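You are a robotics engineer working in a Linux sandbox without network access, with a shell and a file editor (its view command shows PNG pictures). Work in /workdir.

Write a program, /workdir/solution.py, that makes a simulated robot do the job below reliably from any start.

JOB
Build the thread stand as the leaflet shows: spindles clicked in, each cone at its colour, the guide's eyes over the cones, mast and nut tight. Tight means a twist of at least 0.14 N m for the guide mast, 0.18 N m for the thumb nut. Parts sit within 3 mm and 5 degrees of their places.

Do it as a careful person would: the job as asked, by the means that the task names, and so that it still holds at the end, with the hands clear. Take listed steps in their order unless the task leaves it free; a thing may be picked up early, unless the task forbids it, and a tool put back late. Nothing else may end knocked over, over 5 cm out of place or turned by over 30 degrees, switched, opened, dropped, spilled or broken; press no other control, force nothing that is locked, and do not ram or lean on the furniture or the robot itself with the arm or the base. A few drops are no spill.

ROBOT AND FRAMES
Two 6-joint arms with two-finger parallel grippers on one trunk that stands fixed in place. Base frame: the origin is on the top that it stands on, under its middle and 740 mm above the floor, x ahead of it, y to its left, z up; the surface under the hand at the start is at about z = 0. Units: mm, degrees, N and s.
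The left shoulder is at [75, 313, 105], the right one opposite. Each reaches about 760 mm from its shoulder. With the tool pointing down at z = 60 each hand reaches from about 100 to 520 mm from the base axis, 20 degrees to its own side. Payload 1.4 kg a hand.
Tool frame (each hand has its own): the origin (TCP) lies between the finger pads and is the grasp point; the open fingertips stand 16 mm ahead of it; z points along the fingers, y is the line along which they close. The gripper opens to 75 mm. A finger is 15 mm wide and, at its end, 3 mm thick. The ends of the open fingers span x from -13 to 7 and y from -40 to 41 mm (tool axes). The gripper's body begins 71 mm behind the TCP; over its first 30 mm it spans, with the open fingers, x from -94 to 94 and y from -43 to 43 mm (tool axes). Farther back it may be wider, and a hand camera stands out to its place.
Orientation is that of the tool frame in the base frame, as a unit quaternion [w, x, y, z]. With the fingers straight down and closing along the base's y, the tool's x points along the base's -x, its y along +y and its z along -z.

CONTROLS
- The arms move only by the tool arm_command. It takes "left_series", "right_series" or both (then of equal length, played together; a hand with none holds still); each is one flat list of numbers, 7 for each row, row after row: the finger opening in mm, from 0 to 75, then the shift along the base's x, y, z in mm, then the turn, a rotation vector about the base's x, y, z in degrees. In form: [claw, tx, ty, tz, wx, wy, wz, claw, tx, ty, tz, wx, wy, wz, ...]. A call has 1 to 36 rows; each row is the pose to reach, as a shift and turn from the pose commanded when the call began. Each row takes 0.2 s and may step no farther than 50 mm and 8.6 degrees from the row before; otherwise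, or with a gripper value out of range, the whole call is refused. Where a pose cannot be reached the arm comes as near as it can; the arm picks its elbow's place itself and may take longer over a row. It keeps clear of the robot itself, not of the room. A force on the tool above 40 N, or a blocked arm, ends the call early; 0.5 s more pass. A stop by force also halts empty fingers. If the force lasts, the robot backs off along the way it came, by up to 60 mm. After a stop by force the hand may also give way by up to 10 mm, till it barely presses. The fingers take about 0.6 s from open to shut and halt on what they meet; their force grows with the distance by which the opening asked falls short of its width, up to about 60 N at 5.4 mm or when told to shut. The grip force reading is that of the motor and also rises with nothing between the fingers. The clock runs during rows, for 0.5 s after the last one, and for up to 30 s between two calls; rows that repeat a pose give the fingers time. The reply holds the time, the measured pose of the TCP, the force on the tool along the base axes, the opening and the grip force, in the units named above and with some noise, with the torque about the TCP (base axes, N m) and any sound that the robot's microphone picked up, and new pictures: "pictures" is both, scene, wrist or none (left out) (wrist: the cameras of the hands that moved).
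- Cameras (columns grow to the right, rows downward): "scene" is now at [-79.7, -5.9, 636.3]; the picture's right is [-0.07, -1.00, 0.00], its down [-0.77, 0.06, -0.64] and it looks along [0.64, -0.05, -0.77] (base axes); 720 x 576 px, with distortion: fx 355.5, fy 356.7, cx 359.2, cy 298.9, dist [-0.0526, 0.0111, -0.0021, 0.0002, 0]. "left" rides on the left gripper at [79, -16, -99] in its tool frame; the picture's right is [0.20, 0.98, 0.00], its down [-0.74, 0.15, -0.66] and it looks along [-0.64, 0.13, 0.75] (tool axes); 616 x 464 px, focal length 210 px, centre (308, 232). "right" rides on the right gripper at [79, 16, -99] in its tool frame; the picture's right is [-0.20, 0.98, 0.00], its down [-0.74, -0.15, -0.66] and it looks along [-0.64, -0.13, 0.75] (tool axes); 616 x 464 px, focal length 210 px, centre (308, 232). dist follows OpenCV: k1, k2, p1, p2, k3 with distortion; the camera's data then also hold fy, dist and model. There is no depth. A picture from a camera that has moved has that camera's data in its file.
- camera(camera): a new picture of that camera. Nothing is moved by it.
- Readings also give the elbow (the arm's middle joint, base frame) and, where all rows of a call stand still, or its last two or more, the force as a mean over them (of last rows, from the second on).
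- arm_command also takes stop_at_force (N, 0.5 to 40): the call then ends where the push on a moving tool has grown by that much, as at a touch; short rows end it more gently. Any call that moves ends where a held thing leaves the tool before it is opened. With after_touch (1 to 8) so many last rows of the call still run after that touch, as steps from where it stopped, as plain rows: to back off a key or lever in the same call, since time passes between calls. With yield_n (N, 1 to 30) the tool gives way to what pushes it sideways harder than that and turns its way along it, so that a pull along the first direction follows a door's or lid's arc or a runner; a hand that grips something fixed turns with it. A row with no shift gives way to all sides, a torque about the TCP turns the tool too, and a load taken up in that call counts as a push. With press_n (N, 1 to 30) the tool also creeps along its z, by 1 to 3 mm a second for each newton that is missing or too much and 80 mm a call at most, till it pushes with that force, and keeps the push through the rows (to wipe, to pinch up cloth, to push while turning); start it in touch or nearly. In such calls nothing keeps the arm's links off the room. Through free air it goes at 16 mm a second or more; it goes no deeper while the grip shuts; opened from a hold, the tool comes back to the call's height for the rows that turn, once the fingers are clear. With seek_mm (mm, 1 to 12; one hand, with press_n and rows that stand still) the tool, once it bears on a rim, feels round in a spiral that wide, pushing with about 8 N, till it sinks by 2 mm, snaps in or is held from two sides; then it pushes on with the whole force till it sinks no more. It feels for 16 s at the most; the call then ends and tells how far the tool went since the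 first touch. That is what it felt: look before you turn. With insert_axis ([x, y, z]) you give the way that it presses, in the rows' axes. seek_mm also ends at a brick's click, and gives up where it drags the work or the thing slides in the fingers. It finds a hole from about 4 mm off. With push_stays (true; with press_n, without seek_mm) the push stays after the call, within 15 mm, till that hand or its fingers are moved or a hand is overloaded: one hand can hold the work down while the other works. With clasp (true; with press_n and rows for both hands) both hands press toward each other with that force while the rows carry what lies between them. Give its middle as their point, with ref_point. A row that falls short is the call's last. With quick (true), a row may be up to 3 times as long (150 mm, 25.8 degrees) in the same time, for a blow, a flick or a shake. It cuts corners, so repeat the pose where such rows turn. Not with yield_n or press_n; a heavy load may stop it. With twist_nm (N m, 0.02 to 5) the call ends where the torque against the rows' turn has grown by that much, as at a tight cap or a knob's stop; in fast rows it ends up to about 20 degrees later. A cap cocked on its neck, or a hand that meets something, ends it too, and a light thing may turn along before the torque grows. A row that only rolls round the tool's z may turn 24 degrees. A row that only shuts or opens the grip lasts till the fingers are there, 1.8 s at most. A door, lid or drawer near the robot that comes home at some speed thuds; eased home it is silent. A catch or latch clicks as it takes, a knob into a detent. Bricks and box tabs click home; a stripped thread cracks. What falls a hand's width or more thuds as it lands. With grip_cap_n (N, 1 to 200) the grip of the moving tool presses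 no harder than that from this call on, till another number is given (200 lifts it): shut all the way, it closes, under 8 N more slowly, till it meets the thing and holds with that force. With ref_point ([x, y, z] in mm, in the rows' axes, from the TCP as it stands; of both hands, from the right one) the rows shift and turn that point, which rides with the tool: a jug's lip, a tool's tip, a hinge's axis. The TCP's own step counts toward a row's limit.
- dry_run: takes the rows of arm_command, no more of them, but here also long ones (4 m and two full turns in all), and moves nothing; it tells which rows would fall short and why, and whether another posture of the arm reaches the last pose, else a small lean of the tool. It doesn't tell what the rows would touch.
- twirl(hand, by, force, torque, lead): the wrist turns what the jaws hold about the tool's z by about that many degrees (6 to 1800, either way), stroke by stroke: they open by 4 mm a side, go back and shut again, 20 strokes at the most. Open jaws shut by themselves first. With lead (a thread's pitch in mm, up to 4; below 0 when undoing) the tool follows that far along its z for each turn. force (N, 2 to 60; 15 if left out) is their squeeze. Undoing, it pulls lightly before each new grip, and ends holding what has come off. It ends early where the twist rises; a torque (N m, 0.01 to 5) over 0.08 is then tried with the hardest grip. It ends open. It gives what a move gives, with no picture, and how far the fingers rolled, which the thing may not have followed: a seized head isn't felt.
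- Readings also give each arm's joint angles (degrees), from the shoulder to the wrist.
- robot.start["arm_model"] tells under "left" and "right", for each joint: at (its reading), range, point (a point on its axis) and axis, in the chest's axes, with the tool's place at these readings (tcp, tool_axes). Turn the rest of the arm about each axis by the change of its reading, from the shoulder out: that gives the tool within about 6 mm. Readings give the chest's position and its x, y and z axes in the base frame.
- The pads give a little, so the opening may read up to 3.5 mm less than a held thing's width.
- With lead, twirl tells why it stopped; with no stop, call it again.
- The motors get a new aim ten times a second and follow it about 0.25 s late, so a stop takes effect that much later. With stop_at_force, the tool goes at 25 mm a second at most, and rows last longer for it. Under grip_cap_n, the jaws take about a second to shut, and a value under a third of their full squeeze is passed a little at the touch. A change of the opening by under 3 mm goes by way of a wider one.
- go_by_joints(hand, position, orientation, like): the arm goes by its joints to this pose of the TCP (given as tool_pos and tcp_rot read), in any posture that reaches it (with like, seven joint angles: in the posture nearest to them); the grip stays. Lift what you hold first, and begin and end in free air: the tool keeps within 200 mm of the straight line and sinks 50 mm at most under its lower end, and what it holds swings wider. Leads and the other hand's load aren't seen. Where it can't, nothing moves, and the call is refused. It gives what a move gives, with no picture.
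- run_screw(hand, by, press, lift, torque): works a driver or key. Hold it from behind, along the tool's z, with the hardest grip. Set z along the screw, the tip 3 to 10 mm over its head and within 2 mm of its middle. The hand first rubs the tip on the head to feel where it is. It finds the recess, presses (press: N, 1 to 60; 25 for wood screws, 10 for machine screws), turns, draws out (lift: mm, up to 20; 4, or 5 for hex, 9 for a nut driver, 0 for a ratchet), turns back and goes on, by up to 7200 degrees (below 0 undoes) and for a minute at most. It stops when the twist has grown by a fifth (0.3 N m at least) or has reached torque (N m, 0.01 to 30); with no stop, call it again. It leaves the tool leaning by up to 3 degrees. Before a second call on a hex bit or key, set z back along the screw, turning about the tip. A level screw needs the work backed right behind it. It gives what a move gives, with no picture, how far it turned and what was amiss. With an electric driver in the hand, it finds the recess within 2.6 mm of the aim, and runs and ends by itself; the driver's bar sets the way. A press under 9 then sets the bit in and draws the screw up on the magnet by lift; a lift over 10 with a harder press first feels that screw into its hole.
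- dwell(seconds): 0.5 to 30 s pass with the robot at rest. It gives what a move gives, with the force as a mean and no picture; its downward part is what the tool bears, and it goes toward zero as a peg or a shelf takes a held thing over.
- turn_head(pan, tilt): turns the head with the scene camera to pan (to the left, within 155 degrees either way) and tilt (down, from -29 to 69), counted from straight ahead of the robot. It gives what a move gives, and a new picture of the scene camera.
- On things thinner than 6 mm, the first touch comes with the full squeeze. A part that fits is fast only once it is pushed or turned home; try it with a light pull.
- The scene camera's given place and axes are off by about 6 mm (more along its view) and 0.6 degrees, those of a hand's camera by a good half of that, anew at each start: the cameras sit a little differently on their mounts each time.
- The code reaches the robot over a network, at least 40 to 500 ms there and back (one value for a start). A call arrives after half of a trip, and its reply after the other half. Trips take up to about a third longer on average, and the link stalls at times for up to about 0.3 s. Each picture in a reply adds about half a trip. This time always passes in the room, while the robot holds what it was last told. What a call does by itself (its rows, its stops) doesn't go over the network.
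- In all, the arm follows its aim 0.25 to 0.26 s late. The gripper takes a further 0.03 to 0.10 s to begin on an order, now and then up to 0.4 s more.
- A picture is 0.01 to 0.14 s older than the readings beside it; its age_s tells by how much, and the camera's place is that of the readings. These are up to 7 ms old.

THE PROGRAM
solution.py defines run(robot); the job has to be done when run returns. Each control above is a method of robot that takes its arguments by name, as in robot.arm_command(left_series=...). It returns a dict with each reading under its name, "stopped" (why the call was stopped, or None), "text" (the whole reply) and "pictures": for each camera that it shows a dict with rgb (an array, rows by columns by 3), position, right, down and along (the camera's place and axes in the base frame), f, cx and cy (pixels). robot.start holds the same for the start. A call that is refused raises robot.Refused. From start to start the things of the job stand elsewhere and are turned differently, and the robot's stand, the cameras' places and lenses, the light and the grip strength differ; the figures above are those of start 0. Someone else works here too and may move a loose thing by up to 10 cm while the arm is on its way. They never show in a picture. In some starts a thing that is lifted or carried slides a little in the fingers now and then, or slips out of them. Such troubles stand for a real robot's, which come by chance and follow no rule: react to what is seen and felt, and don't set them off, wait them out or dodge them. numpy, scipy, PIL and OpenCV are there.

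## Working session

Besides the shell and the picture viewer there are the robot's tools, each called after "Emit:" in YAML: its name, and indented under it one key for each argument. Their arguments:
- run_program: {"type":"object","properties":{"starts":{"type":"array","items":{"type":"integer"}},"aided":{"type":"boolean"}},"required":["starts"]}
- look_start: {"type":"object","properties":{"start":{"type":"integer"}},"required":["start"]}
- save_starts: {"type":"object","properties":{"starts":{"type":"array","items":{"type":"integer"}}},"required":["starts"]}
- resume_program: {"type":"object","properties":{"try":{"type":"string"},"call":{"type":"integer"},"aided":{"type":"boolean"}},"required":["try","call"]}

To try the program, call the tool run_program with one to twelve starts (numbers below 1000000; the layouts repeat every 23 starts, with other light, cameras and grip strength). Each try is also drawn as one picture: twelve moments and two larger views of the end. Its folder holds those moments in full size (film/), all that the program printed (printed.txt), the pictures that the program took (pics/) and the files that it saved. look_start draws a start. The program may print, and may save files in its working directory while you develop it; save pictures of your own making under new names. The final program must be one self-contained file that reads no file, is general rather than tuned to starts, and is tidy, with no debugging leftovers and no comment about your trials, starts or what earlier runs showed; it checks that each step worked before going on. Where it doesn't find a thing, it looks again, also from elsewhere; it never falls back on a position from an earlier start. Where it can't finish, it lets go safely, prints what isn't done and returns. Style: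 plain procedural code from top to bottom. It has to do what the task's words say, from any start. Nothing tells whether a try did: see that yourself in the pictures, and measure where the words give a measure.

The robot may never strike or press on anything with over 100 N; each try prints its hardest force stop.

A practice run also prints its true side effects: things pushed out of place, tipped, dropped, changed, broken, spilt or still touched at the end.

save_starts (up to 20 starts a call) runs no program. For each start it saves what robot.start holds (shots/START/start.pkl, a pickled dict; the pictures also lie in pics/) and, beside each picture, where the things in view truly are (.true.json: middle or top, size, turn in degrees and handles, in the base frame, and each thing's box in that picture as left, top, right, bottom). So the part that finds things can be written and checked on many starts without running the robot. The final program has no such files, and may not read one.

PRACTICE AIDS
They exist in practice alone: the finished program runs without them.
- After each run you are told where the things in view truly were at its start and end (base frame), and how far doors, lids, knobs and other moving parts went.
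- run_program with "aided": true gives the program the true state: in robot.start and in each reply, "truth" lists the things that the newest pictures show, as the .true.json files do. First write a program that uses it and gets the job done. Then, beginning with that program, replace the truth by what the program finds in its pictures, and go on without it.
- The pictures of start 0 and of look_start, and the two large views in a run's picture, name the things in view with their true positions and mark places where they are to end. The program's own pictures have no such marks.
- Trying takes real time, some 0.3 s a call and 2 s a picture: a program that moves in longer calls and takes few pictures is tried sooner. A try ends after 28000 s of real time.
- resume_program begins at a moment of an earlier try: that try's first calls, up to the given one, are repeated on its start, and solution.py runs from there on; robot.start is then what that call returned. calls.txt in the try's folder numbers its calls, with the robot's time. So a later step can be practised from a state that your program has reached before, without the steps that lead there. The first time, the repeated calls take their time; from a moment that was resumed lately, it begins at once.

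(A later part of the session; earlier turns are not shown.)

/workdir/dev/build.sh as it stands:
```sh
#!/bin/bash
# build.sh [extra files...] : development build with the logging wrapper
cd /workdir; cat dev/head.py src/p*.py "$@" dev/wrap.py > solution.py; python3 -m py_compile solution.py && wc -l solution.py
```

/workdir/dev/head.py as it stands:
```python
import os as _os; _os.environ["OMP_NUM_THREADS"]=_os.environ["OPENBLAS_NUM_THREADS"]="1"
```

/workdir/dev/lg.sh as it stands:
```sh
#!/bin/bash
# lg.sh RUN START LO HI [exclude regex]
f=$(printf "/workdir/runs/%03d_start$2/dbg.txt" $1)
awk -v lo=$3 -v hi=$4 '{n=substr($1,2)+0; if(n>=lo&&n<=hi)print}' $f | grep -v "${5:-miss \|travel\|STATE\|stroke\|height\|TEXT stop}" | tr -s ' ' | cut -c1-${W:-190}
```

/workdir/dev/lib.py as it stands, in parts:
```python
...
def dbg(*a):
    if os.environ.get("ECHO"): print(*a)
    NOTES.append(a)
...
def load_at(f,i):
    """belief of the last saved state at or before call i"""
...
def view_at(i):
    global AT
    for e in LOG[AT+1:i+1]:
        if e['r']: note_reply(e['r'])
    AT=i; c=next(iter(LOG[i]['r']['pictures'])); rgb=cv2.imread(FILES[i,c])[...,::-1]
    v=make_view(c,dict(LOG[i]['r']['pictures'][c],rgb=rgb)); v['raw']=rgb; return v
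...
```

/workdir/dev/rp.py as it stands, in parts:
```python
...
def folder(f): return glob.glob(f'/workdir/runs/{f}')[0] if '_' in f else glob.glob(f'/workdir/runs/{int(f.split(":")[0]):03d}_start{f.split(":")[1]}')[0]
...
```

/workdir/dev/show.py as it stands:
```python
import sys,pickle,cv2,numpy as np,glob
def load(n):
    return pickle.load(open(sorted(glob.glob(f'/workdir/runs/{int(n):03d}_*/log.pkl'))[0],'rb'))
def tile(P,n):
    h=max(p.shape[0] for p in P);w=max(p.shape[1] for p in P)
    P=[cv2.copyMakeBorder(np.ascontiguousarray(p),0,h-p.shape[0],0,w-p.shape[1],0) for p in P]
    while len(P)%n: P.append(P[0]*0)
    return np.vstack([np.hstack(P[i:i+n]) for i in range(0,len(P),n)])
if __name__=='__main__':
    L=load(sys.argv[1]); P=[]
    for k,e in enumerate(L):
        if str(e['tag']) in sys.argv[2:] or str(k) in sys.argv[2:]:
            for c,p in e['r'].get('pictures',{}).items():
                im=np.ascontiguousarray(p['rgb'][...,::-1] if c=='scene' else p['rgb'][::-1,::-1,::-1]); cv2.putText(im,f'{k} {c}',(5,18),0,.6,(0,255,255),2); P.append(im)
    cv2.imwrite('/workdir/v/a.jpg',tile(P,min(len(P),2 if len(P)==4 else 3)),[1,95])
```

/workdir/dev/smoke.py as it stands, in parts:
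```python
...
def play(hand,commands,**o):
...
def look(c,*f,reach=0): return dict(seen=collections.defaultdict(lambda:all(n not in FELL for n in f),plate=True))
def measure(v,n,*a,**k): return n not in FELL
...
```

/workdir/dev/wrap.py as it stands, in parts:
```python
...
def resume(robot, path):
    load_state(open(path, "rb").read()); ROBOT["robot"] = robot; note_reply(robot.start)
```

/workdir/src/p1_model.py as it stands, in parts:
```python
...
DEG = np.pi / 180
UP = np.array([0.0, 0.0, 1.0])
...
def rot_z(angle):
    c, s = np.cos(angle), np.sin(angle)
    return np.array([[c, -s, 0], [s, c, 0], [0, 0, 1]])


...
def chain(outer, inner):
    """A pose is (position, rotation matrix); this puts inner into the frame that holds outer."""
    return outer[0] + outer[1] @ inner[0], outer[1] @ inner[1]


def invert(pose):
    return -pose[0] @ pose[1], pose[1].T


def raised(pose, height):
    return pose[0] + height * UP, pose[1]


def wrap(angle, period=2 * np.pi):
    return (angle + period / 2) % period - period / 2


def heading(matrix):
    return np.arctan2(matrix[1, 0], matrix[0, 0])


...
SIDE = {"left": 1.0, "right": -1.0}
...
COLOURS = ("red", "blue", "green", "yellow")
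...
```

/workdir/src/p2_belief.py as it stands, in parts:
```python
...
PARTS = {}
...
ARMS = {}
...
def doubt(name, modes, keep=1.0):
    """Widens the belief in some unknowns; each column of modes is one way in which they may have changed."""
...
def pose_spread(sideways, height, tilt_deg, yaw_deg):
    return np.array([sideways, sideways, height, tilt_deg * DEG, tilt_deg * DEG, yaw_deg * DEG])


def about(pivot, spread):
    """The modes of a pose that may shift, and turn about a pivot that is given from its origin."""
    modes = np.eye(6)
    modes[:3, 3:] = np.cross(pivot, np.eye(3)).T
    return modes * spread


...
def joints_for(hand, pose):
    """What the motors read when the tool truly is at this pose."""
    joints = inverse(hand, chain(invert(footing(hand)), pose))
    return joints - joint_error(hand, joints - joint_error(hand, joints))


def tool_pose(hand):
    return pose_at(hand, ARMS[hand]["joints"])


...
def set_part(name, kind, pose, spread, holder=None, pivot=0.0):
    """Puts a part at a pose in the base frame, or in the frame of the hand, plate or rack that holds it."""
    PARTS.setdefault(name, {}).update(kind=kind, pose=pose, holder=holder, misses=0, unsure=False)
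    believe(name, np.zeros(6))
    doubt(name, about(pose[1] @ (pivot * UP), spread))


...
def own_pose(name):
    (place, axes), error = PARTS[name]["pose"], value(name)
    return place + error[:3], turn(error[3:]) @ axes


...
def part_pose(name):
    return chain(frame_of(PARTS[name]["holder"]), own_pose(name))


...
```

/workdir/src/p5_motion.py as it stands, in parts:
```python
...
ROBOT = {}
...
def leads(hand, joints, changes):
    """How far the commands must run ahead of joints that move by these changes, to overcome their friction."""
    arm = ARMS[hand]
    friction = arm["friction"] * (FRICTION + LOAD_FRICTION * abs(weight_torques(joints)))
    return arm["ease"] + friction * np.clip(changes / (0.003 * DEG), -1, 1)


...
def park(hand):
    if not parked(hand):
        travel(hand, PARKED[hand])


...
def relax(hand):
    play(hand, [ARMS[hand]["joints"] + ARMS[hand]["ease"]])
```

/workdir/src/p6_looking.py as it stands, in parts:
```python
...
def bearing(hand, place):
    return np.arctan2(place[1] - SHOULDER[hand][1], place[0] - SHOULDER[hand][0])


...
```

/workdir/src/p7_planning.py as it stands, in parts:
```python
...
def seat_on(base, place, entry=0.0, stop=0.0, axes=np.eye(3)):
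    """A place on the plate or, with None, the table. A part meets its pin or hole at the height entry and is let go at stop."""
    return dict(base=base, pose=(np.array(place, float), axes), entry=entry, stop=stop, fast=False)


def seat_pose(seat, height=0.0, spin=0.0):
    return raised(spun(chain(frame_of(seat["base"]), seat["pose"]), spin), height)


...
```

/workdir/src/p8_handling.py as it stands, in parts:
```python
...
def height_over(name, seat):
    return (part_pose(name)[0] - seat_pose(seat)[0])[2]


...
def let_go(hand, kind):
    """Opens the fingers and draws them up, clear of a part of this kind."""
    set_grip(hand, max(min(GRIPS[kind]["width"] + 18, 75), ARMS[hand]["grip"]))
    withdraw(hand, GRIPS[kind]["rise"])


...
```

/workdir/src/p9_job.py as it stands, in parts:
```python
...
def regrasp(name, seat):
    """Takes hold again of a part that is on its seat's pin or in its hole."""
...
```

```bash
cd /workdir; cat dev/rp.py dev/f2.py dev/t7.py; ls runs; ls runs/*018* | head -30; df -h /workdir | tail -1; nproc
```

```text
"""Replay: rp.replay(run_folder, hook) runs that try's own solution.py (or the given one) on its logged replies."""
import os,sys,glob,pickle,cv2,numpy as np,re
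os.environ["REPLAY"]="1"
from show import tile
class Done(BaseException): pass
def folder(f): return glob.glob(f'/workdir/runs/{f}')[0] if '_' in f else glob.glob(f'/workdir/runs/{int(f.split(":")[0]):03d}_start{f.split(":")[1]}')[0]
def pics(d):
    L=pickle.load(open(d+'/log.pkl','rb')); F=sorted(glob.glob(d+'/pics/*.png'),key=lambda f:int(os.path.basename(f).split('_')[0])); F=[f for f in F if not os.path.basename(f).startswith('000')]
    need=[(i,c) for i,e in enumerate(L) if i and e['r'] for c in e['r']['pictures']]
    return L,dict(zip(need,F[-len(need):] if len(F)>len(need) and os.environ.get('TAIL') else F))
class Fake:
    class Refused(Exception): pass
    def __init__(s,d,stop): s.L,s.F=pics(d); s.start=s.L[0]['r']; s.i=0; s.stop=stop
    def __getattr__(s,name):
        def call(**k):
            s.i+=1
            if s.i>=len(s.L) or s.i>s.stop: raise Done
            e=s.L[s.i]
            if e['name']!=name: print('diverged at',s.i,name,e['name']); raise Done
            if e['r'] is None: raise s.Refused(e['refused'])
            r=dict(e['r']); r['pictures']={c:dict(p,rgb=cv2.imread(s.F[s.i,c])[...,::-1]) for c,p in r['pictures'].items()}
            return r
        return call
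def overlay(G,view,names=None,s=1):
    im=np.uint8(view['rgb'][...,::-1]).copy(); im=cv2.resize(im,None,fx=s,fy=s,interpolation=cv2.INTER_CUBIC)
    for n in G['PARTS'] if names is None else names:
        X=G['outline'](view,G['PARTS'][n]['kind'],G['part_pose'](n),G['standing_frusta'](n))[0]
        for u,v in ((G['pixels_of'](view,X)+.5)*s).astype(int): im[v:v+1+(s>2),u:u+1+(s>2)]=(255,0,255)
    return im if view['camera']=='scene' else np.ascontiguousarray(im[::-1,::-1])
def replay(f,stop=10**9,hook=None,src=None):
    d=folder(f); G={}; exec(compile(open(src or d+'/solution.py').read(),'solution.py','exec'),G); R=Fake(d,stop); G['R']=R
    if hook:
        look=G['look']
        def hooked(*a,**k):
            v=look(*a,**k); hook(G,R.i,v); return v
        G['look']=hooked
    try: G['run'](R)
    except Done: pass
    return G
if __name__=='__main__':
    # rp.py raw|fit RUN:START scale idx...
    mode,f,s=sys.argv[1],sys.argv[2],float(sys.argv[3]); want=list(map(int,sys.argv[4:])); P=[]
    def add(i,im):
        if s>1: h,w=im.shape[:2]; im=np.ascontiguousarray(im[int(h*.3):int(h*.88),int(w*.27):int(w*.73)])
        cv2.putText(im,str(i),(5,18),0,.6,(0,255,255),2); P.append(im)
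    if mode=='raw':
        L,F=pics(folder(f))
        for w in want:
            (i,c),p=max(((k,p) for k,p in F.items() if k[0]<=w),key=lambda x:x[0]); im=cv2.resize(cv2.imread(p),None,fx=s,fy=s,interpolation=cv2.INTER_CUBIC); add(i,im if c=='scene' else np.ascontiguousarray(im[::-1,::-1]))
    else: replay(f,max(want),lambda G,i,v: add(i,overlay(G,v,s=s)) if i in want else None)
    cv2.imwrite('/workdir/v/a.jpg',tile(P,min(len(P),2 if len(P)==4 else 3)),[1,92])
"""lost part search: f2.py RUN:START name idx[+idx]..."""
exec(open('lib.py').read())
name=sys.argv[2]; P=[]
for a in sys.argv[3:]:
    I=list(map(int,a.split('+'))); load_at(sys.argv[1],I[0]); NOTES.clear()
    n=name if name in PARTS or name in LOST else next(k for k,p in PARTS.items() if p['kind']==name and p.get('handled') and not p['holder'])
    if n in PARTS: forget(n)
    V=[]
    for i in I:
        V.append(view_at(i))
        for o in PARTS:
            if o not in racked(): measure(V[-1],o); PARTS[o]['misses']=0
    t=time.time(); locate(n,V); print(a,round(time.time()-t,1),*NOTES[0][2:],part_pose(n)[0].round(1) if n in PARTS else None,[v.get('fits',{}).get(n) for v in V])
    P+=[zoom(v,n) for v in V]
cv2.imwrite('../v/a.jpg',tile(P,4))
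"""offline planning: t7.py RUN:START [fall]"""
exec(open('lib.py').read())
I=np.eye(3)
def load(f):
    import rp
    load_at(f,min(int(x.split('_')[-1][:-4]) for x in glob.glob(rp.folder(f)+'/state_*.pkl')))
    for h in SIDE: ARMS[h].update(joints=PARKED[h],grip=75,failed=[])
def tl(p): return f"{p['hand'][0].upper()}{np.arctan2(-p['grip'][1][2,0],-p['grip'][1][2,2])/DEG:.0f}/{p['cost']:.0f}" if 'grip' in p else 'NONE'
if __name__=='__main__':
  rng=np.random.default_rng(int(os.environ.get('SEED',0)))
  for i in sys.argv[1:]:
    load(i)
    steps=[[('mast',seat_on('plate',[0,0,0],13))]]+[[(k or COLOURS[c],seat_on('plate',56*CORNERS[c]+z*UP,d,s)) for c in range(4)] for k,z,d,s in (('spindle',-11,11,0),('pad',0,95,32),('adapter',10,85,22),(None,10,85,0))]+[[('guide',seat_on('plate',[0,0,165],26))],[('nut',seat_on('plate',[0,0,181],10))]]
    o=[];t0=time.time()
    for step in steps:
      victim=rng.integers(len(step))
      for j,(k,seat) in enumerate(hardest_first(step)):
        names=[n for n in PARTS if PARTS[n]['kind']==k and PARTS[n]['holder']!='plate']; t=time.time()
        if not names: set_part(next(n for n in PART_KINDS if PART_KINDS[n]==k and n not in PARTS),k,seat['pose'],pose_spread(1,1,1,1),'plate'); continue
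        s=k[:2]+':'
        if os.environ.get('FALL') and j==victim and k!='pad':
            names=names[:1]; n=names[0]; a=rng.choice([x for x in RESTING_LEANS_DEG[k] if x]); p0=part_pose(n)[0]
            for _ in range(200):
                u=rng.random(); sp=(p0*u+(1-u)*seat_pose(seat)[0]+rng.normal(0,40,3))*[1,1,0]; y=rng.uniform(0,360); P=standing_on(k,sp+17*over_plate(sp)*UP,rot_z(y*DEG)@rot_y(a*DEG))
                if gaps_to(placed(P,SKIN[k]),surroundings(n))[:-1].min()>-1: break
            set_part(n,k,P,pose_spread(1,1,1,1)); s+=f"fell{a}@{sp[:2].round()}{'P'*int(over_plate(sp))}y{y:.0f} "
        for _ in range(5):
            p=next_move(names,seat); s+=tl(p)
            if 'grip' not in p or p['seat'] is seat: break
            s+=f">{middle_of(k,p['seat']['pose'])[:2]}l{lean(p['seat']['pose'])/DEG:.0f} "; set_part(p['name'],k,resting(k,p['seat']['pose']),pose_spread(1,1,1,1))
        if 'grip' not in p: s+=str(part_pose(names[0])[0][:2].round())
        if os.environ.get('ALL') or 'NONE' in s or '>' in s or 'fell' in s or p['cost']>6: o.append(s+f" ({time.time()-t:.0f}s);")
        set_part(p.get('name',names[0]),k,seat['pose'],pose_spread(1,1,1,1),'plate')
    print(i,*o,round(time.time()-t0),flush=True)
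002_start1
004_start0
005_start0
006_start0
007_start0
007_start4
008_start12
008_start14
008_start15
008_start2
008_start4
008_start8
008_start9
009_start0
009_start19
010_start0
011_start0
012_start0
013_start0
014_start0
014_start13
014_start19
014_start9
015_start0
016_start0
017_start47
017_start48
017_start49
017_start52
017_start53
017_start54
017_start55
017_start58
017_start59
017_start63
017_start65
017_start68
018_start47
018_start48
018_start53
018_start54
018_start59
018_start63
018_start73
018_start74
018_start79
018_start83
018_start84
018_start85
runs/018_start47:
calls.txt
dbg.txt
film
film.png
log.pkl
pics
printed.txt
solution.py
state_151.pkl
state_183.pkl
state_222.pkl
state_250.pkl
state_277.pkl
state_304.pkl
state_326.pkl
state_349.pkl
state_370.pkl
state_395.pkl
state_422.pkl
state_447.pkl
state_480.pkl
state_50.pkl
state_515.pkl
state_545.pkl
state_570.pkl
state_593.pkl
state_629.pkl
state_646.pkl
state_817.pkl
/dev/vda        252G  5.0G   77G   7% /
2
```

```bash
cd /workdir; for s in 47 53 74; do echo "== $s"; grep -n "screw\|stroke\|twist\|height\|PLACED guide\|PLACED nut\|PLACED mast\|STOPPED" runs/018_start$s/dbg.txt | cut -d: -f2- | tr -s ' ' | cut -c1-130 | awk '/screw/{c=0} {c++; print}' | grep -v "stroke [1-9] \|height" | tail -48; done
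```

```text
== 47
[89] screw 4.60 113.78 -14.22
[91] stroke 0 [-0.29 0.12 0.05] [-2.64 1.35 4.38] 26.90
[136] stroke 10 [-0.18 0.17 0.06] [-1.07 -0.07 0.4 ] 26.90
[141] STOPPED stopped in row 26 (right hand): the torque grew by the amount asked; the commanded pose is now the measured one
[142] stroke 11 [ 0.08 -0.04 -0.04] [-0.84 -0.76 -0.44] 26.80
[144] twist 0.35 [-0.08 0.05 0.21] [-0.9 -0.5 0.3] -0.33
[145] twist 0.50 [-0.07 -0.07 0.36] [-0.4 -2.4 -0.2] -0.47
[146] twist 0.65 [-0.09 0.03 0.49] [-0.2 -1.9 0. ] -0.57
[151] PLACED mast True [-0. -0.02 -0.09] 0.18 0.00
[623] PLACED guide True [-0.09 -0.19 -0.04] 1.79 -4.38
[626] PLACED guide True [-0.43 -0.33 0.8 ] 1.68 -4.40
[629] PLACED guide True [-0.37 -0.29 0.74] 1.67 -4.19
[646] PLACED guide True [-0.02 -0.44 -0.37] 1.40 -0.68
[682] screw 5.11 101.81 -2.19
[684] stroke 0 [-0.14 0.13 0.06] [0.86 0.76 5.32] 28.60
[729] stroke 10 [-0.06 -0.01 0.02] [0.23 0.29 1.04] 28.60
[734] stroke 11 [-0.1 0.02 0.04] [ 0.87 -0.12 0.48] 28.90
[738] stroke 12 [-0.1 0. 0.03] [0.65 0.15 1.38] 28.30
[743] stroke 13 [-0.11 0.06 0. ] [ 0.53 -0.1 0.8 ] 28.90
[747] stroke 14 [-0.07 -0.02 0.04] [1.19 0.11 0.3 ] 28.40
[752] stroke 15 [-0.05 0.03 0.05] [-0.23 0.8 -1.91] 28.90
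[756] stroke 16 [-0.19 0.09 0.03] [1.65 0.17 3.24] 28.30
[761] stroke 17 [-0.1 0.03 0.05] [ 0.96 0.56 -0.7 ] 28.80
[765] stroke 18 [-0.1 -0.01 0.06] [ 0.64 0.45 -1.05] 28.50
[770] stroke 19 [-0.05 0.04 -0.01] [ 0.55 0.07 -1.2 ] 28.70
[774] stroke 20 [-0.08 -0.04 0.04] [0.59 0.53 0.19] 28.70
[779] STOPPED stopped in row 16 (right hand): the torque grew by the amount asked; the commanded pose is now the measured one
[780] stroke 21 [ 0.05 -0.09 0.01] [ 1.3 0.81 -0.89] 28.30
[782] twist 0.35 [-0.09 -0.07 0.25] [-1.6 -1.7 -0.8] -0.42
[783] twist 0.50 [-0.11 0.07 0.23] [-0.2 -0.5 0.7] -0.80
[784] twist 0.65 [-0.14 -0.02 0.3 ] [-0.9 -0.8 -0.2] -1.50
[790] STOPPED stopped in row 4 (right hand): the torque grew by the amount asked; the commanded pose is now the measured one
[791] stroke 22 [-0.08 0.2 0.08] [ 1.78 -0.52 -2.64] 28.30
[793] twist 0.35 [-0.01 0.07 0.25] [1.6 2.3 0.3] -0.64
[794] twist 0.50 [ 0.05 -0.08 0.27] [ 1. 0.9 -0.4] -1.08
[795] twist 0.65 [ 0.01 -0.13 0.24] [1.6 3.3 1.3] -1.39
[801] STOPPED stopped in row 4 (right hand): the torque grew by the amount asked; the commanded pose is now the measured one
[802] stroke 23 [ 0.04 0.08 -0.01] [1.04 3.13 4.39] 28.10
[804] twist 0.35 [-0.03 -0.02 0.27] [2. 1.7 0.3] -0.43
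[805] twist 0.50 [-0.11 0.06 0.31] [2.2 2. 1.2] -0.87
[806] twist 0.65 [ 0.08 -0.06 0.27] [1.1 1.1 0. ] -1.45
[811] PLACED nut True [ 0.01 -0.02 -2.62] 0.18 0.00
[817] PLACED nut True [ 0.15 -0.02 -1.81] 0.10 0.00
== 53
[74] screw 5.13 112.10 -31.90
[76] stroke 0 [-0.1 0.2 0.08] [-1.43 0.3 4.43] 26.90
[121] STOPPED stopped in row 17 (right hand): the torque grew by the amount asked; the commanded pose is now the measured one
[122] stroke 10 [0.11 0.06 0.05] [ 2.31 -0.82 -0.04] 27.10
[124] twist 0.35 [-0.02 0.1 0.35] [2. 0.1 1.1] -0.22
[125] twist 0.50 [-0.08 0.11 0.54] [1.8 0.4 2.2] -0.36
[130] PLACED mast True [-0.05 0.06 -0.17] 0.22 -0.00
[224] STOPPED stopped in row 6 (left hand): the held thing left the tool; the commanded pose is now the measured one
[636] PLACED guide True [-0.03 0.08 0.12] 1.42 1.06
[677] screw 5.91 102.08 -19.92
[679] stroke 0 [-0.04 0.13 0.03] [0.39 0.87 5.25] 28.30
[724] stroke 10 [0.03 0.01 0.03] [-0.56 0.65 4.74] 28.30
[729] stroke 11 [-0.03 -0.01 -0.02] [ 0.73 -0.16 1.77] 28.60
[733] stroke 12 [-0.16 0.03 -0.02] [ 0.53 -0.31 3.64] 28.60
[738] stroke 13 [0.05 0.05 0. ] [-1.19 0.82 0.27] 28.60
[742] stroke 14 [-0.07 0.06 0.07] [-0.15 0.4 1.93] 28.60
[747] stroke 15 [0.01 0.06 0.05] [0.11 0.66 1.58] 28.80
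[751] stroke 16 [-0.05 0. 0.05] [ 0.98 -0.13 2.32] 28.80
[756] stroke 17 [0.03 0.01 0.03] [-0.35 0.53 1.54] 28.80
[760] STOPPED stopped in row 13 (right hand): the torque grew by the amount asked; the commanded pose is now the measured one
[761] stroke 18 [ 0.1 -0.05 0.03] [2.52 1.43 2.04] 28.30
[763] twist 0.35 [ 0.01 -0.17 0.26] [-2.4 -1.4 -0.9] -0.33
[764] twist 0.50 [-0.04 -0.06 0.27] [-0.5 -1.2 -2.2] -0.91
[765] twist 0.65 [-0.1 -0.13 0.26] [-1.6 -1.9 -0.8] -1.37
[771] STOPPED stopped in row 3 (right hand): the torque grew by the amount asked; the commanded pose is now the measured one
[772] stroke 19 [-0.04 0.14 -0.04] [0.15 0.14 2.42] 28.80
[774] twist 0.35 [-0.02 0.01 0.19] [2.2 0.6 1.5] -0.20
[775] twist 0.50 [-0.01 -0.03 0.21] [2.4 1.5 1.5] -0.62
[776] twist 0.65 [ 0.05 -0.21 0.24] [0.3 0.3 1.2] -1.00
[782] STOPPED stopped in row 3 (right hand): the torque grew by the amount asked; the commanded pose is now the measured one
[783] stroke 20 [-0.13 0.28 0.05] [ 0.06 1.26 -1.48] 29.00
[785] twist 0.35 [-0.08 0.01 0.19] [2.8 0.3 1.8] -0.29
[786] twist 0.50 [ 0. -0.09 0.24] [2.2 1. 1.3] -0.52
[787] twist 0.65 [ 0.04 -0.24 0.25] [ 1.3 0.8 -0.4] -0.84
[792] PLACED nut True [-0.02 -0.01 -1.52] 0.14 -0.00
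== 74
[71] screw 5.24 114.18 -15.82
[73] stroke 0 [-0.11 0.01 0.07] [-2.3 -0.44 4.86] 27.00
[118] stroke 10 [-0.2 0.2 0.04] [-0.99 -1.05 1.36] 27.00
[123] STOPPED stopped in row 23 (right hand): the torque grew by the amount asked; the commanded pose is now the measured one
[124] stroke 11 [0.08 0.07 0.06] [ 1.14 -1.66 -1.37] 26.60
[126] twist 0.35 [ 0.23 -0.08 0.45] [ 0.1 -3. 1.1] -0.21
[131] PLACED mast True [-0.01 -0.02 -0.25] 0.31 -0.00
[684] PLACED guide True [-0.09 -0.28 -0.33] 0.92 1.80
[687] PLACED guide True [-0.21 -0.06 -0.12] 0.97 2.17
[690] PLACED guide True [ 0.05 0.24 -0.18] 0.98 2.25
[708] PLACED guide True [ 0.04 -0.04 -0.26] 1.30 -2.43
[711] PLACED guide True [-0.26 -0.49 -0.06] 1.30 -2.55
[714] PLACED guide True [-0.3 -0.52 0.04] 1.29 -2.38
[729] PLACED guide True [-0.14 -0.16 -0.1 ] 1.23 1.28
[753] screw 5.16 17.63 -96.37
[755] stroke 0 [0.02 0.05 0.02] [1.51 0.05 4.81] 28.90
[800] stroke 10 [0.05 0.14 0.05] [1.23 0.93 1.82] 28.10
[805] stroke 11 [0.03 0.16 0.04] [1.12 0.56 1.56] 28.50
[809] stroke 12 [0.09 0.15 0.04] [1.47 2.09 1.36] 28.90
[814] stroke 13 [0.04 0. 0.01] [1.79 1.32 0.72] 28.90
[818] stroke 14 [0.05 0.21 0.05] [1.36 0.55 0.83] 28.10
[823] stroke 15 [0.12 0.28 0.08] [1.37 0.49 0.51] 28.10
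[827] stroke 16 [0.11 0.25 0.08] [1.38 1.31 1.1 ] 28.90
[832] stroke 17 [0.08 0.1 0.04] [ 0.9 1.44 -1.15] 28.90
[836] stroke 18 [-0.07 0.09 0.04] [ 1. 0.55 -0.93] 28.50
[841] STOPPED stopped in row 17 (left hand): the torque grew by the amount asked; the commanded pose is now the measured one
[842] stroke 19 [ 0.05 -0.2 0.05] [ 1. 0.05 -1.47] 28.50
[844] twist 0.35 [-0.11 -0.15 0.23] [-1.5 1.1 -0.5] -0.73
[845] twist 0.50 [-0.11 -0.11 0.24] [-2.5 0.7 0.9] -1.16
[846] twist 0.65 [-0.08 0.02 0.19] [-1.5 0.9 -0.8] -1.58
[852] STOPPED stopped in row 3 (left hand): the torque grew by the amount asked; the commanded pose is now the measured one
[853] stroke 20 [ 0.18 0.05 -0.04] [ 0.79 -0.09 -0.63] 28.90
[855] twist 0.35 [ 0.03 -0.03 0.17] [ 0.8 -1.5 -0.4] -0.62
[856] twist 0.50 [-0.06 -0.03 0.19] [ 1.5 -1.5 1.6] -1.06
[857] twist 0.65 [-0.05 -0.06 0.16] [ 0.6 -0.7 0.9] -1.28
[863] STOPPED stopped in row 4 (left hand): the torque grew by the amount asked; the commanded pose is now the measured one
[864] stroke 21 [0.05 0.03 0.11] [-0.65 -0.39 -0.58] 28.90
[866] twist 0.35 [-0.03 -0.03 0.25] [ 0.2 -1.9 0.2] -0.34
[867] twist 0.50 [-0.09 -0.01 0.2 ] [ 0.6 -1.1 1.5] -0.69
[868] twist 0.65 [-0.14 -0.08 0.26] [ 1.9 -1.1 0.1] -0.92
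[873] PLACED nut True [-0.05 0.06 -1.2 ] 0.15 0.00
```

```bash
cd /workdir; cat runs/018_start74/printed.txt | tail -30; W=220 dev/lg.sh 18 74 800 880 "miss \|travel\|STATE\|TEXT stop"
```

```text
Done: mast.
Done: spindles.
Trying again, as the pad is not where it was.
Done: felt pads.
Done: adapters.
Done: cones.
Done: guide.
Done: thumb nut.
calls 877 cpu 86 real 3291
[800] stroke 10 [0.05 0.14 0.05] [1.23 0.93 1.82] 28.10
[802] look left mast:Y(0.90/0.70/0.5/1.0) guide:Y(0.57/0.41/0.9/0.4) nut:Y(0.83/0.46/1.0/0.7) plate:?()
[802] height 1.85
[805] stroke 11 [0.03 0.16 0.04] [1.12 0.56 1.56] 28.50
[809] stroke 12 [0.09 0.15 0.04] [1.47 2.09 1.36] 28.90
[811] look left mast:Y(0.88/0.68/0.5/0.4) guide:Y(0.61/0.38/0.9/0.6) nut:Y(0.81/0.48/1.0/0.8) plate:?()
[811] height 1.15
[814] stroke 13 [0.04 0. 0.01] [1.79 1.32 0.72] 28.90
[818] stroke 14 [0.05 0.21 0.05] [1.36 0.55 0.83] 28.10
[820] look left mast:Y(0.89/0.70/0.5/0.8) guide:Y(0.59/0.40/0.9/0.3) nut:Y(0.83/0.46/1.0/0.6) plate:?()
[820] height 0.83
[823] stroke 15 [0.12 0.28 0.08] [1.37 0.49 0.51] 28.10
[827] stroke 16 [0.11 0.25 0.08] [1.38 1.31 1.1 ] 28.90
[829] look left mast:Y(0.89/0.69/0.5/0.5) guide:Y(0.58/0.40/0.9/0.6) nut:Y(0.88/0.37/1.0/1.0) plate:?()
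[829] height -0.15
[832] stroke 17 [0.08 0.1 0.04] [ 0.9 1.44 -1.15] 28.90
[836] stroke 18 [-0.07 0.09 0.04] [ 1. 0.55 -0.93] 28.50
[838] look left mast:Y(0.88/0.68/0.5/0.2) guide:Y(0.55/0.39/0.9/0.6) nut:Y(0.83/0.38/0.9/0.8) plate:?()
[838] height -0.87
[841] STOPPED stopped in row 17 (left hand): the torque grew by the amount asked; the commanded pose is now the measured one
[842] stroke 19 [ 0.05 -0.2 0.05] [ 1. 0.05 -1.47] 28.50
[844] twist 0.35 [-0.11 -0.15 0.23] [-1.5 1.1 -0.5] -0.73
[845] twist 0.50 [-0.11 -0.11 0.24] [-2.5 0.7 0.9] -1.16
[846] twist 0.65 [-0.08 0.02 0.19] [-1.5 0.9 -0.8] -1.58
[849] look left mast:Y(0.88/0.66/0.4/0.6) guide:Y(0.64/0.48/0.7/1.7) nut:Y(0.89/0.56/0.8/0.8) plate:?()
[849] height -0.94
[852] STOPPED stopped in row 3 (left hand): the torque grew by the amount asked; the commanded pose is now the measured one
[853] stroke 20 [ 0.18 0.05 -0.04] [ 0.79 -0.09 -0.63] 28.90
[855] twist 0.35 [ 0.03 -0.03 0.17] [ 0.8 -1.5 -0.4] -0.62
[856] twist 0.50 [-0.06 -0.03 0.19] [ 1.5 -1.5 1.6] -1.06
[857] twist 0.65 [-0.05 -0.06 0.16] [ 0.6 -0.7 0.9] -1.28
[860] look left mast:Y(0.81/0.59/0.5/0.7) guide:Y(0.58/0.49/0.9/1.9) nut:Y(0.87/0.29/0.8/0.3) plate:?()
[860] height -1.09
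[863] STOPPED stopped in row 4 (left hand): the torque grew by the amount asked; the commanded pose is now the measured one
[864] stroke 21 [0.05 0.03 0.11] [-0.65 -0.39 -0.58] 28.90
[866] twist 0.35 [-0.03 -0.03 0.25] [ 0.2 -1.9 0.2] -0.34
[867] twist 0.50 [-0.09 -0.01 0.2 ] [ 0.6 -1.1 1.5] -0.69
[868] twist 0.65 [-0.14 -0.08 0.26] [ 1.9 -1.1 0.1] -0.92
[871] look left mast:Y(0.83/0.59/0.5/0.3) guide:Y(0.62/0.50/0.9/1.7 SLID) nut:Y(0.86/0.30/0.8/0.7) plate:?()
[871] height -1.06
[873] look left plate:?() nut:Y(0.83/0.49/0.9/0.7) guide:Y
[873] PLACED nut True [-0.05 0.06 -1.2 ] 0.15 0.00
[876] look scene plate:Y nut:Y guide:Y green:Y yellow:Y pad 3:Y pad 2:Y blue:Y red:Y mast:Y rack:Y
```

```bash
cd /workdir; ls runs/018_start53/state_* | sort -t_ -k3 -n | tail -4; tail -8 runs/018_start53/calls.txt | cut -c1-200
cat > dev/x4.py <<'EOF'


def run(robot):
    ROBOT.update(heard="", pan=5)
    resume(robot, "/workdir/runs/018_start53/state_792.pkl")
    seat = seat_on("plate", 181 * UP, 10)
    regrasp("nut", seat)
    hand, name = next(filter(held_by, SIDE)), "nut"
    grip, middle = invert(own_pose(name)), bearing(hand, seat_pose(seat)[0])
    grip = chain((np.zeros(3), rot_z(np.arctan2(grip[1][0, 1], grip[1][1, 1]))), grip)
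    set_part(name, "nut", raised(seat["pose"], height_over(name, seat)), pose_spread(0.2, 1.5, 0.2, 0), "plate")

    def joints_at(angle):
        return joints_for(hand, chain((part_pose(name)[0], rot_z(angle)), grip))

    def now():
        across = tool_pose(hand)[1][:, 1]
        return middle + wrap(np.arctan2(-across[0], across[1]) - middle)

    def yaw():
        doubt("guide", about(0 * UP, pose_spread(0, 0, 0, 4)))
        look(hand, "mast", "guide", "plate", reach=300)
        return wrap(heading(own_pose("guide")[1]), np.pi / 2) / DEG
    print("guide", yaw())
    for sign, count, step in ((-1, 16, 1.5), (1, 16, 3), (-1, 24, 3)):
        a0 = now()
        last = joints_at(a0)
        for k in range(1, count + 1):
            j = joints_at(a0 + sign * k * step * DEG)
            c = j + leads(hand, j, j - last)
            last = j
            play(hand, [c] * 4)
            print(sign, k, round(now() / DEG, 2), round((a0 - now()) / DEG + sign * k * step, 2), ARMS[hand]["torque"], ARMS[hand]["force"], ARMS[hand]["gap"], round(yaw(), 2) if k % 4 == 0 else "", ROBOT["heard"])
            if abs(ARMS[hand]["torque"][2]) > 0.6:
                break
        relax(hand)
        print("guide", yaw())
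    let_go(hand, "nut")
    park(hand)
EOF
dev/build.sh dev/x4.py
```

```text
runs/018_start53/state_611.pkl
runs/018_start53/state_636.pkl
runs/018_start53/state_792.pkl
runs/018_start53/state_796.pkl
789 1759.7 s arm_command
790 1760.0 s camera
791 1762.8 s arm_command
792 1763.2 s camera
793 1771.7 s arm_command
794 1773.1 s arm_command
795 1774.2 s go_by_joints
796 1774.5 s camera
2285 solution.py
```

Emit:
resume_program:
  try: "018_start53"
  call: 792

```text
start 53: the program ran to its end; ended at 1888 s after 79 calls; force stops 0; side effects: none; picture: runs/019_start53/film.png
truly, at the start (base frame, mm): cone adapter middle [307.0, 301.0, 17.0], turned -91.0 degrees; red overlock cone middle [444.0, -342.0, 53.0], turned -24.0 degrees; felt pad middle [172.0, 303.0, 5.0], turned 62.0 degrees; cone adapter middle [333.0, 223.0, 17.0], turned 115.0 degrees; blue overlock cone middle [429.0, -443.0, 53.0], turned -116.0 degrees; felt pad middle [181.0, 33.0, 5.0], turned -2.0 degrees; cone adapter middle [444.0, 439.0, 17.0], turned -175.0 degrees; yellow overlock cone middle [518.0, -484.0, 53.0], turned 60.0 degrees; felt pad middle [547.0, 34.0, 5.0], turned -44.0 degrees; cone adapter middle [570.0, 304.0, 17.0], turned -35.0 degrees; green overlock cone middle [475.0, -225.0, 53.0], turned 142.0 degrees; thread guide middle [308.0, -288.0, 8.0], turned -100.0 degrees; spindle middle [447.0, 234.0, 62.0], turned -89.0 degrees; spindle middle [447.0, 190.0, 62.0], turned -89.0 degrees; spindle middle [448.0, 146.0, 62.0], turned -89.0 degrees; spindle middle [449.0, 102.0, 62.0], turned -89.0 degrees
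truly, at the end (base frame, mm): cone adapter middle [298.0, 6.0, 44.0], turned -140.0 degrees; red overlock cone middle [408.0, 5.0, 80.0], turned 4.0 degrees; felt pad middle [298.0, -106.0, 22.0], turned 178.0 degrees; cone adapter middle [410.0, -106.0, 44.0], turned 147.0 degrees; blue overlock cone middle [409.0, -108.0, 80.0], turned -41.0 degrees; felt pad middle [410.0, -107.0, 22.0], turned 12.0 degrees; cone adapter middle [409.0, 6.0, 44.0], turned 78.0 degrees; yellow overlock cone middle [299.0, 7.0, 80.0], turned 119.0 degrees; felt pad middle [298.0, 6.0, 22.0], turned -14.0 degrees; cone adapter middle [297.0, -107.0, 44.0], turned -23.0 degrees; green overlock cone middle [297.0, -107.0, 80.0], turned 170.0 degrees; thread guide middle [354.0, -50.0, 190.0], turned -90.0 degrees; spindle middle [410.0, 6.0, 59.0], turned -120.0 degrees; spindle middle [298.0, 6.0, 59.0], turned 141.0 degrees; spindle middle [298.0, -106.0, 59.0], turned -90.0 degrees; spindle middle [410.0, -106.0, 59.0], turned -60.0 degrees
7 0.16 0.5 ] [ 0.5 -4.  -0.2] 28.1  
-1 11 14.8 -1.71 [0.04 0.18 0.46] [ 0.6 -3.3  0.1] 28.1  
-1 12 13.24 -1.66 [0.03 0.15 0.45] [-0.3 -3.7  0.5] 28.1 0.53 
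-1 13 11.94 -1.85 [0.05 0.19 0.5 ] [-0.1 -2.   0.4] 28.1  
-1 14 10.54 -1.96 [0.05 0.17 0.53] [ 0.9 -3.1  0.5] 28.1  
-1 15 8.81 -1.73 [0.1  0.07 0.57] [-0.3 -4.1 -0.8] 28.1  
-1 16 7.26 -1.68 [0.11 0.17 0.56] [ 0.  -3.5  0. ] 28.1 0.53 
guide 0.5507644817883209
1 1 9.64 0.47 [-0.09 -0.15 -0.25] [-0.8  2.7  1.2] 28.1  
1 2 12.89 0.21 [-0.18 -0.03 -0.27] [-0.6  2.7  1.6] 28.1  
1 3 15.69 0.41 [-0.2  -0.03 -0.21] [-0.1  3.1  2. ] 28.1  
1 4 18.79 0.31 [-0.2  -0.09 -0.2 ] [-0.5  2.3  1.1] 28.1 11.01 
1 5 22.07 0.03 [-0.14 -0.25 -0.16] [-0.7  2.2  1.6] 28.1  
1 6 25.31 -0.2 [-0.25  0.03 -0.16] [-0.4  1.9  1.5] 28.1  
1 7 28.29 -0.19 [-0.27  0.16 -0.16] [0.4 1.8 3.3] 28.1  
1 8 31.36 -0.26 [-0.16 -0.09 -0.14] [0.4 1.2 1.5] 28.1 22.44 
1 9 34.23 -0.13 [-0.23  0.05 -0.07] [0.5 1.8 2.3] 28.1  
1 10 37.41 -0.3 [-0.01 -0.18 -0.07] [0.6 1.4 2.1] 28.1  
1 11 40.23 -0.13 [-0.17 -0.01 -0.04] [0.7 1.9 1.3] 28.1  
1 12 43.11 -0.01 [-0.08 -0.09 -0.04] [-1.7 -0.9 -0.7] 28.1 34.69 
1 13 46.22 -0.12 [-0.05 -0.13 -0.05] [-2.9 -0.7 -0.5] 28.1  
1 14 49.29 -0.19 [-0.05 -0.13 -0.05] [-1.9 -0.4  0.3] 28.1  
1 15 52.18 -0.07 [ 0.12 -0.23 -0.06] [-2.2 -1.1  0.6] 28.1  
1 16 55.22 -0.11 [-0.09 -0.22 -0.08] [-2.2 -0.4 -0.2] 28.1 -44.08 
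guide -44.104480258688184
-1 1 53.03 -0.81 [-0.21 -0.23  0.07] [0.2 0.8 2.3] 28.1  
-1 2 49.83 -0.61 [-0.09 -0.15  0.07] [0.6 0.3 1.3] 28.1  
-1 3 46.9 -0.69 [-0.19 -0.02  0.06] [1.3 1.3 2.4] 28.1  
-1 4 43.71 -0.5 [-0.13 -0.1   0.1 ] [1.3 1.1 1.2] 28.1 35.81 
-1 5 40.74 -0.53 [-0.01 -0.23  0.08] [ 0.2  0.7 -0.1] 28.1  
-1 6 37.64 -0.42 [-0.02 -0.16  0.05] [-1.  -2.7 -0.7] 28.1  
-1 7 34.67 -0.46 [-0.17  0.    0.12] [-1.1 -2.2 -0.4] 28.1  
-1 8 31.77 -0.56 [-0.09  0.    0.13] [-0.9 -2.2  0.4] 28.1 35.82 
-1 9 28.96 -0.75 [ 0.02 -0.19  0.15] [-2.2 -2.3  0.7] 28.1  
-1 10 25.98 -0.77 [ 0.04 -0.08  0.21] [-1.7 -2.9 -0.7] 28.1  
-1 11 22.99 -0.77 [-0.03  0.    0.27] [ 0.1 -2.8 -0.6] 28.1  
-1 12 20.3 -1.08 [-0.06  0.17  0.23] [-0.5 -2.8  0.4] 28.1 35.82 
-1 13 17.15 -0.93 [0.   0.05 0.21] [-2.  -2.2 -0.6] 28.1  
-1 14 14.27 -1.05 [-0.03 -0.01  0.28] [-1.4 -2.8  0.6] 28.1  
-1 15 11.3 -1.09 [-0.03  0.01  0.27] [-0.3 -1.8  0.5] 28.1  
-1 16 8.51 -1.29 [-0.02 -0.03  0.29] [-0.7 -2.6  0.7] 28.1 35.82 
-1 17 6.31 -2.1 [0.22 0.03 0.68] [ 0.4 -3.6  0.3] 28.1  
guide 35.81708994848265
calls 80 cpu 9 real 530
```

```bash
cd /workdir; head -20 runs/019_start53/printed.txt
```

```text
guide 0.6570901585404777
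-1 1 29.23 -1.15 [0.08 0.02 0.29] [-0.6 -1.8  0.5] 28.6  
-1 2 28.05 -1.47 [0.06 0.11 0.39] [-0.5 -3.1 -1. ] 28.6  
-1 3 26.47 -1.38 [0.13 0.05 0.37] [-0.1 -4.   0.1] 28.6  
-1 4 25.09 -1.5 [0.07 0.06 0.37] [-0.8 -2.7 -0.1] 28.3 0.43 
-1 5 23.31 -1.23 [-0.01  0.03  0.27] [ 0.3 -2.5  1. ] 28.3  
-1 6 21.73 -1.15 [0.01 0.06 0.28] [-0.2 -3.  -1. ] 28.3  
-1 7 20.19 -1.1 [0.08 0.13 0.36] [-0.4 -2.7 -0.4] 28.3  
-1 8 18.91 -1.33 [0.06 0.15 0.37] [-0.6 -3.8  0.1] 28.1 0.6 
-1 9 17.51 -1.43 [0.13 0.12 0.38] [-0.4 -3.5 -0.2] 28.1  
-1 10 16.05 -1.47 [0.07 0.16 0.5 ] [ 0.5 -4.  -0.2] 28.1  
-1 11 14.8 -1.71 [0.04 0.18 0.46] [ 0.6 -3.3  0.1] 28.1  
-1 12 13.24 -1.66 [0.03 0.15 0.45] [-0.3 -3.7  0.5] 28.1 0.53 
-1 13 11.94 -1.85 [0.05 0.19 0.5 ] [-0.1 -2.   0.4] 28.1  
-1 14 10.54 -1.96 [0.05 0.17 0.53] [ 0.9 -3.1  0.5] 28.1  
-1 15 8.81 -1.73 [0.1  0.07 0.57] [-0.3 -4.1 -0.8] 28.1  
-1 16 7.26 -1.68 [0.11 0.17 0.56] [ 0.  -3.5  0. ] 28.1 0.53 
guide 0.5507644817883209
1 1 9.64 0.47 [-0.09 -0.15 -0.25] [-0.8  2.7  1.2] 28.1  
1 2 12.89 0.21 [-0.18 -0.03 -0.27] [-0.6  2.7  1.6] 28.1  
```

```bash
cd /workdir; grep -h "PLAN mast\|PLAN nut\|REGRASP" runs/018_*/dbg.txt | tr -s ' ' | cut -c1-70 | paste - - | head -30
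cd dev; export OMP_NUM_THREADS=1 OPENBLAS_NUM_THREADS=1
cat > g1.py <<'EOF'
exec(open('lib.py').read())
for f in sys.argv[1:]:
    import rp
    d=rp.folder(f); txt=open(d+'/dbg.txt').read().splitlines()
    i0=int([l for l in txt if 'STATE nut' in l][0].split(']')[0][1:])
    load_at(f,i0); out=[f"start {wrap(heading(own_pose('guide')[1]),np.pi/2)/DEG:.1f}"]
    PARTS.pop('nut',None)
    for i in range(i0+1,len(LOG)):
        if LOG[i]['name']=='camera' and LOG[i]['args']['camera']!='scene':
            v=view_at(i); measure(v,'mast'); measure(v,'plate')
            for c in COLOURS: measure(v,c)
            doubt('guide',about(0*UP,pose_spread(0,0,0.3,3))); s=measure(v,'guide')
            if s: out.append(f"{i}:{wrap(heading(own_pose('guide')[1]),np.pi/2)/DEG:.1f}")
    print(f,'plate',round(heading(part_pose('plate')[1])/DEG,1),*out,flush=True)
EOF
python3 g1.py 18:74 18:47 18:53 18:54 & python3 g1.py 18:73 18:79 18:83 18:48; wait
```

```text
[51] PLAN mast right 0.48 40.00 [ 187.23 -418.68 0. ] [0. 0. 0.]	[629] REGRASP guide left 0.93
[647] PLAN nut right 0.75 40.00 [ 291.96 -319.06 -0.17] [ 0. 0. 181.]	[45] PLAN mast left 1.73 80.00 [ 166.38 -381.58 -0. ] [0. 0. 0.]
[142] REGRASP mast right 0.04	[751] PLAN nut right 0.53 40.00 [ 323.52 -312.8 -0.07] [ 0. 0. 181.]
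[773] PLAN nut right 0.78 40.00 [ 292.21 -274.08 -0.02] [ 0. 0. 181.]	[52] PLAN mast right 0.06 50.00 [ 292.46 -492.24 -0.03] [0. 0. 0.]
[637] PLAN nut right 5.38 0.00 [ 167.78 -326.96 -0.08] [ 410. -280. 0.	[655] PLAN nut right 0.44 40.00 [ 406.57 -279.39 -0.01] [ 0. 0. 181.]
[58] PLAN mast right 0.06 50.00 [ 327.78 -468.37 -0.07] [0. 0. 0.]	[638] REGRASP green right 0.19
[697] REGRASP yellow left 0.19	[721] REGRASP red left 1.08
[799] PLAN nut left 6.63 50.00 [ 170.24 -312.85 -0.04] [ 0. 0. 181.]	[46] PLAN mast left 0.19 40.00 [ 108.01 -137.81 -0.02] [0. 0. 0.]
[78] PLAN mast left 0.21 40.00 [ 112.5 -138.19 -0. ] [0. 0. 0.]	[54] PLAN mast right 0.05 50.00 [ 359.77 -336.97 0.01] [0. 0. 0.]
[46] PLAN mast left 0.08 50.00 [193.01 -89.65 -0.06] [0. 0. 0.]	[644] PLAN nut left 0.51 40.00 [463. 84.81 -0.16] [ 0. 0. 181.]
[48] PLAN mast right 0.05 50.00 [ 293.37 -455.73 -0.02] [0. 0. 0.]	[603] REGRASP red left 1.48
[690] REGRASP guide left 0.91	[714] REGRASP guide left 0.88
[730] PLAN nut left 0.72 40.00 [ 261.3 -277.98 -0.1 ] [ 0. 0. 181.]	[52] PLAN mast right 0.06 50.00 [ 328.1 -473.29 -0.05] [0. 0. 0.]
[682] PLAN nut right 1.04 40.00 [ 252.36 -359.9 -0.02] [ 0. 0. 181.]	[48] PLAN mast left 0.51 60.00 [ 189.89 -319.88 -0. ] [0. 0. 0.]
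[601] PLAN nut right 0.57 40.00 [ 337.55 -335.74 -0.18] [ 0. 0. 181.]	[45] PLAN mast left 0.11 40.00 [ 65.6 -79.85 -0.02] [0. 0. 0.]
[601] PLAN nut left 2.96 40.00 [ 87.71 -15.28 -0.07] [ 0. 0. 181.]	[52] PLAN mast right 0.60 40.00 [ 203.01 -394.43 -0.06] [0. 0. 0.]
[1162] PLAN nut left 0.48 40.00 [ 249.08 -262.99 -0.18] [ 0. 0. 181.]	
18:74 plate 0.1 start 1.3 744:1.4 746:1.4 752:1.5 757:2.1 766:2.2 775:1.9 784:1.7 793:1.7 802:1.6 811:1.7 820:2.1 829:2.1 838:1.7 849:2.0 860:2.6 871:4.1 873:3.7
18:73 plate -0.1 start 0.4 656:0.8 658:0.7 665:0.5 668:0.9 673:0.6 682:0.3 691:0.2 700:0.2 709:0.2 718:0.3 727:0.5 736:0.3 745:0.1 754:0.4 763:0.3 774:0.4 785:0.2 796:-0.0 798:0.1
18:47 plate -0.3 start -0.7 661:-0.2 663:-0.2 673:-0.0 678:-0.2 681:-0.0 686:0.1 695:0.0 704:-0.2 713:-0.0 722:-0.1 731:-0.1 740:-1.3 749:-0.1 758:0.1 767:0.0 776:0.1 787:-0.2 798:-0.3 809:-0.7 811:-0.0
18:79 plate -0.3 start -1.0 694:-0.5 696:-0.5 701:-0.5 707:-0.3 715:-0.3 720:-0.4 725:-0.3 730:-0.3 735:-0.6 744:-0.5 753:-0.8 762:-0.7 771:-0.9 780:-0.9 789:-0.9 798:-0.8 807:-0.8 816:-0.9
18:53 plate -0.8 start 1.1 668:0.7 670:1.0 676:1.0 681:0.7 690:0.5 699:0.4 708:0.5 717:0.7 726:0.8 735:0.7 744:0.6 753:0.6 768:1.6 779:1.5 790:0.1 792:0.1
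18:83 plate 0.7 start 0.7 618:0.4 620:0.4 628:0.2 633:0.3 642:0.6 651:0.5 660:0.6 669:0.6 678:0.4 687:0.7 696:0.4 705:0.3 714:0.4 723:0.3 738:0.3 749:0.9 760:0.5 762:0.1
18:54 plate -0.1 start -1.2 815:-1.1 817:-1.2 823:-0.9 828:-2.0 837:-2.4 846:-2.0 855:-1.5 864:-1.2 873:-1.1 882:-1.0 891:-1.2 900:-1.1 909:-1.0 920:-1.0 931:-1.2 942:-0.8 944:-1.8
18:48 plate -0.1 start -0.2 770:-0.9 786:-1.1 788:-1.1 797:-1.1 802:-0.9 811:-0.3 820:-0.2 829:-0.8 838:-0.8 847:-0.7 856:-0.8 865:-0.7 874:-0.7 883:-0.8 892:-0.7 903:-0.7 914:-1.0 925:-0.9 927:-0.7
```

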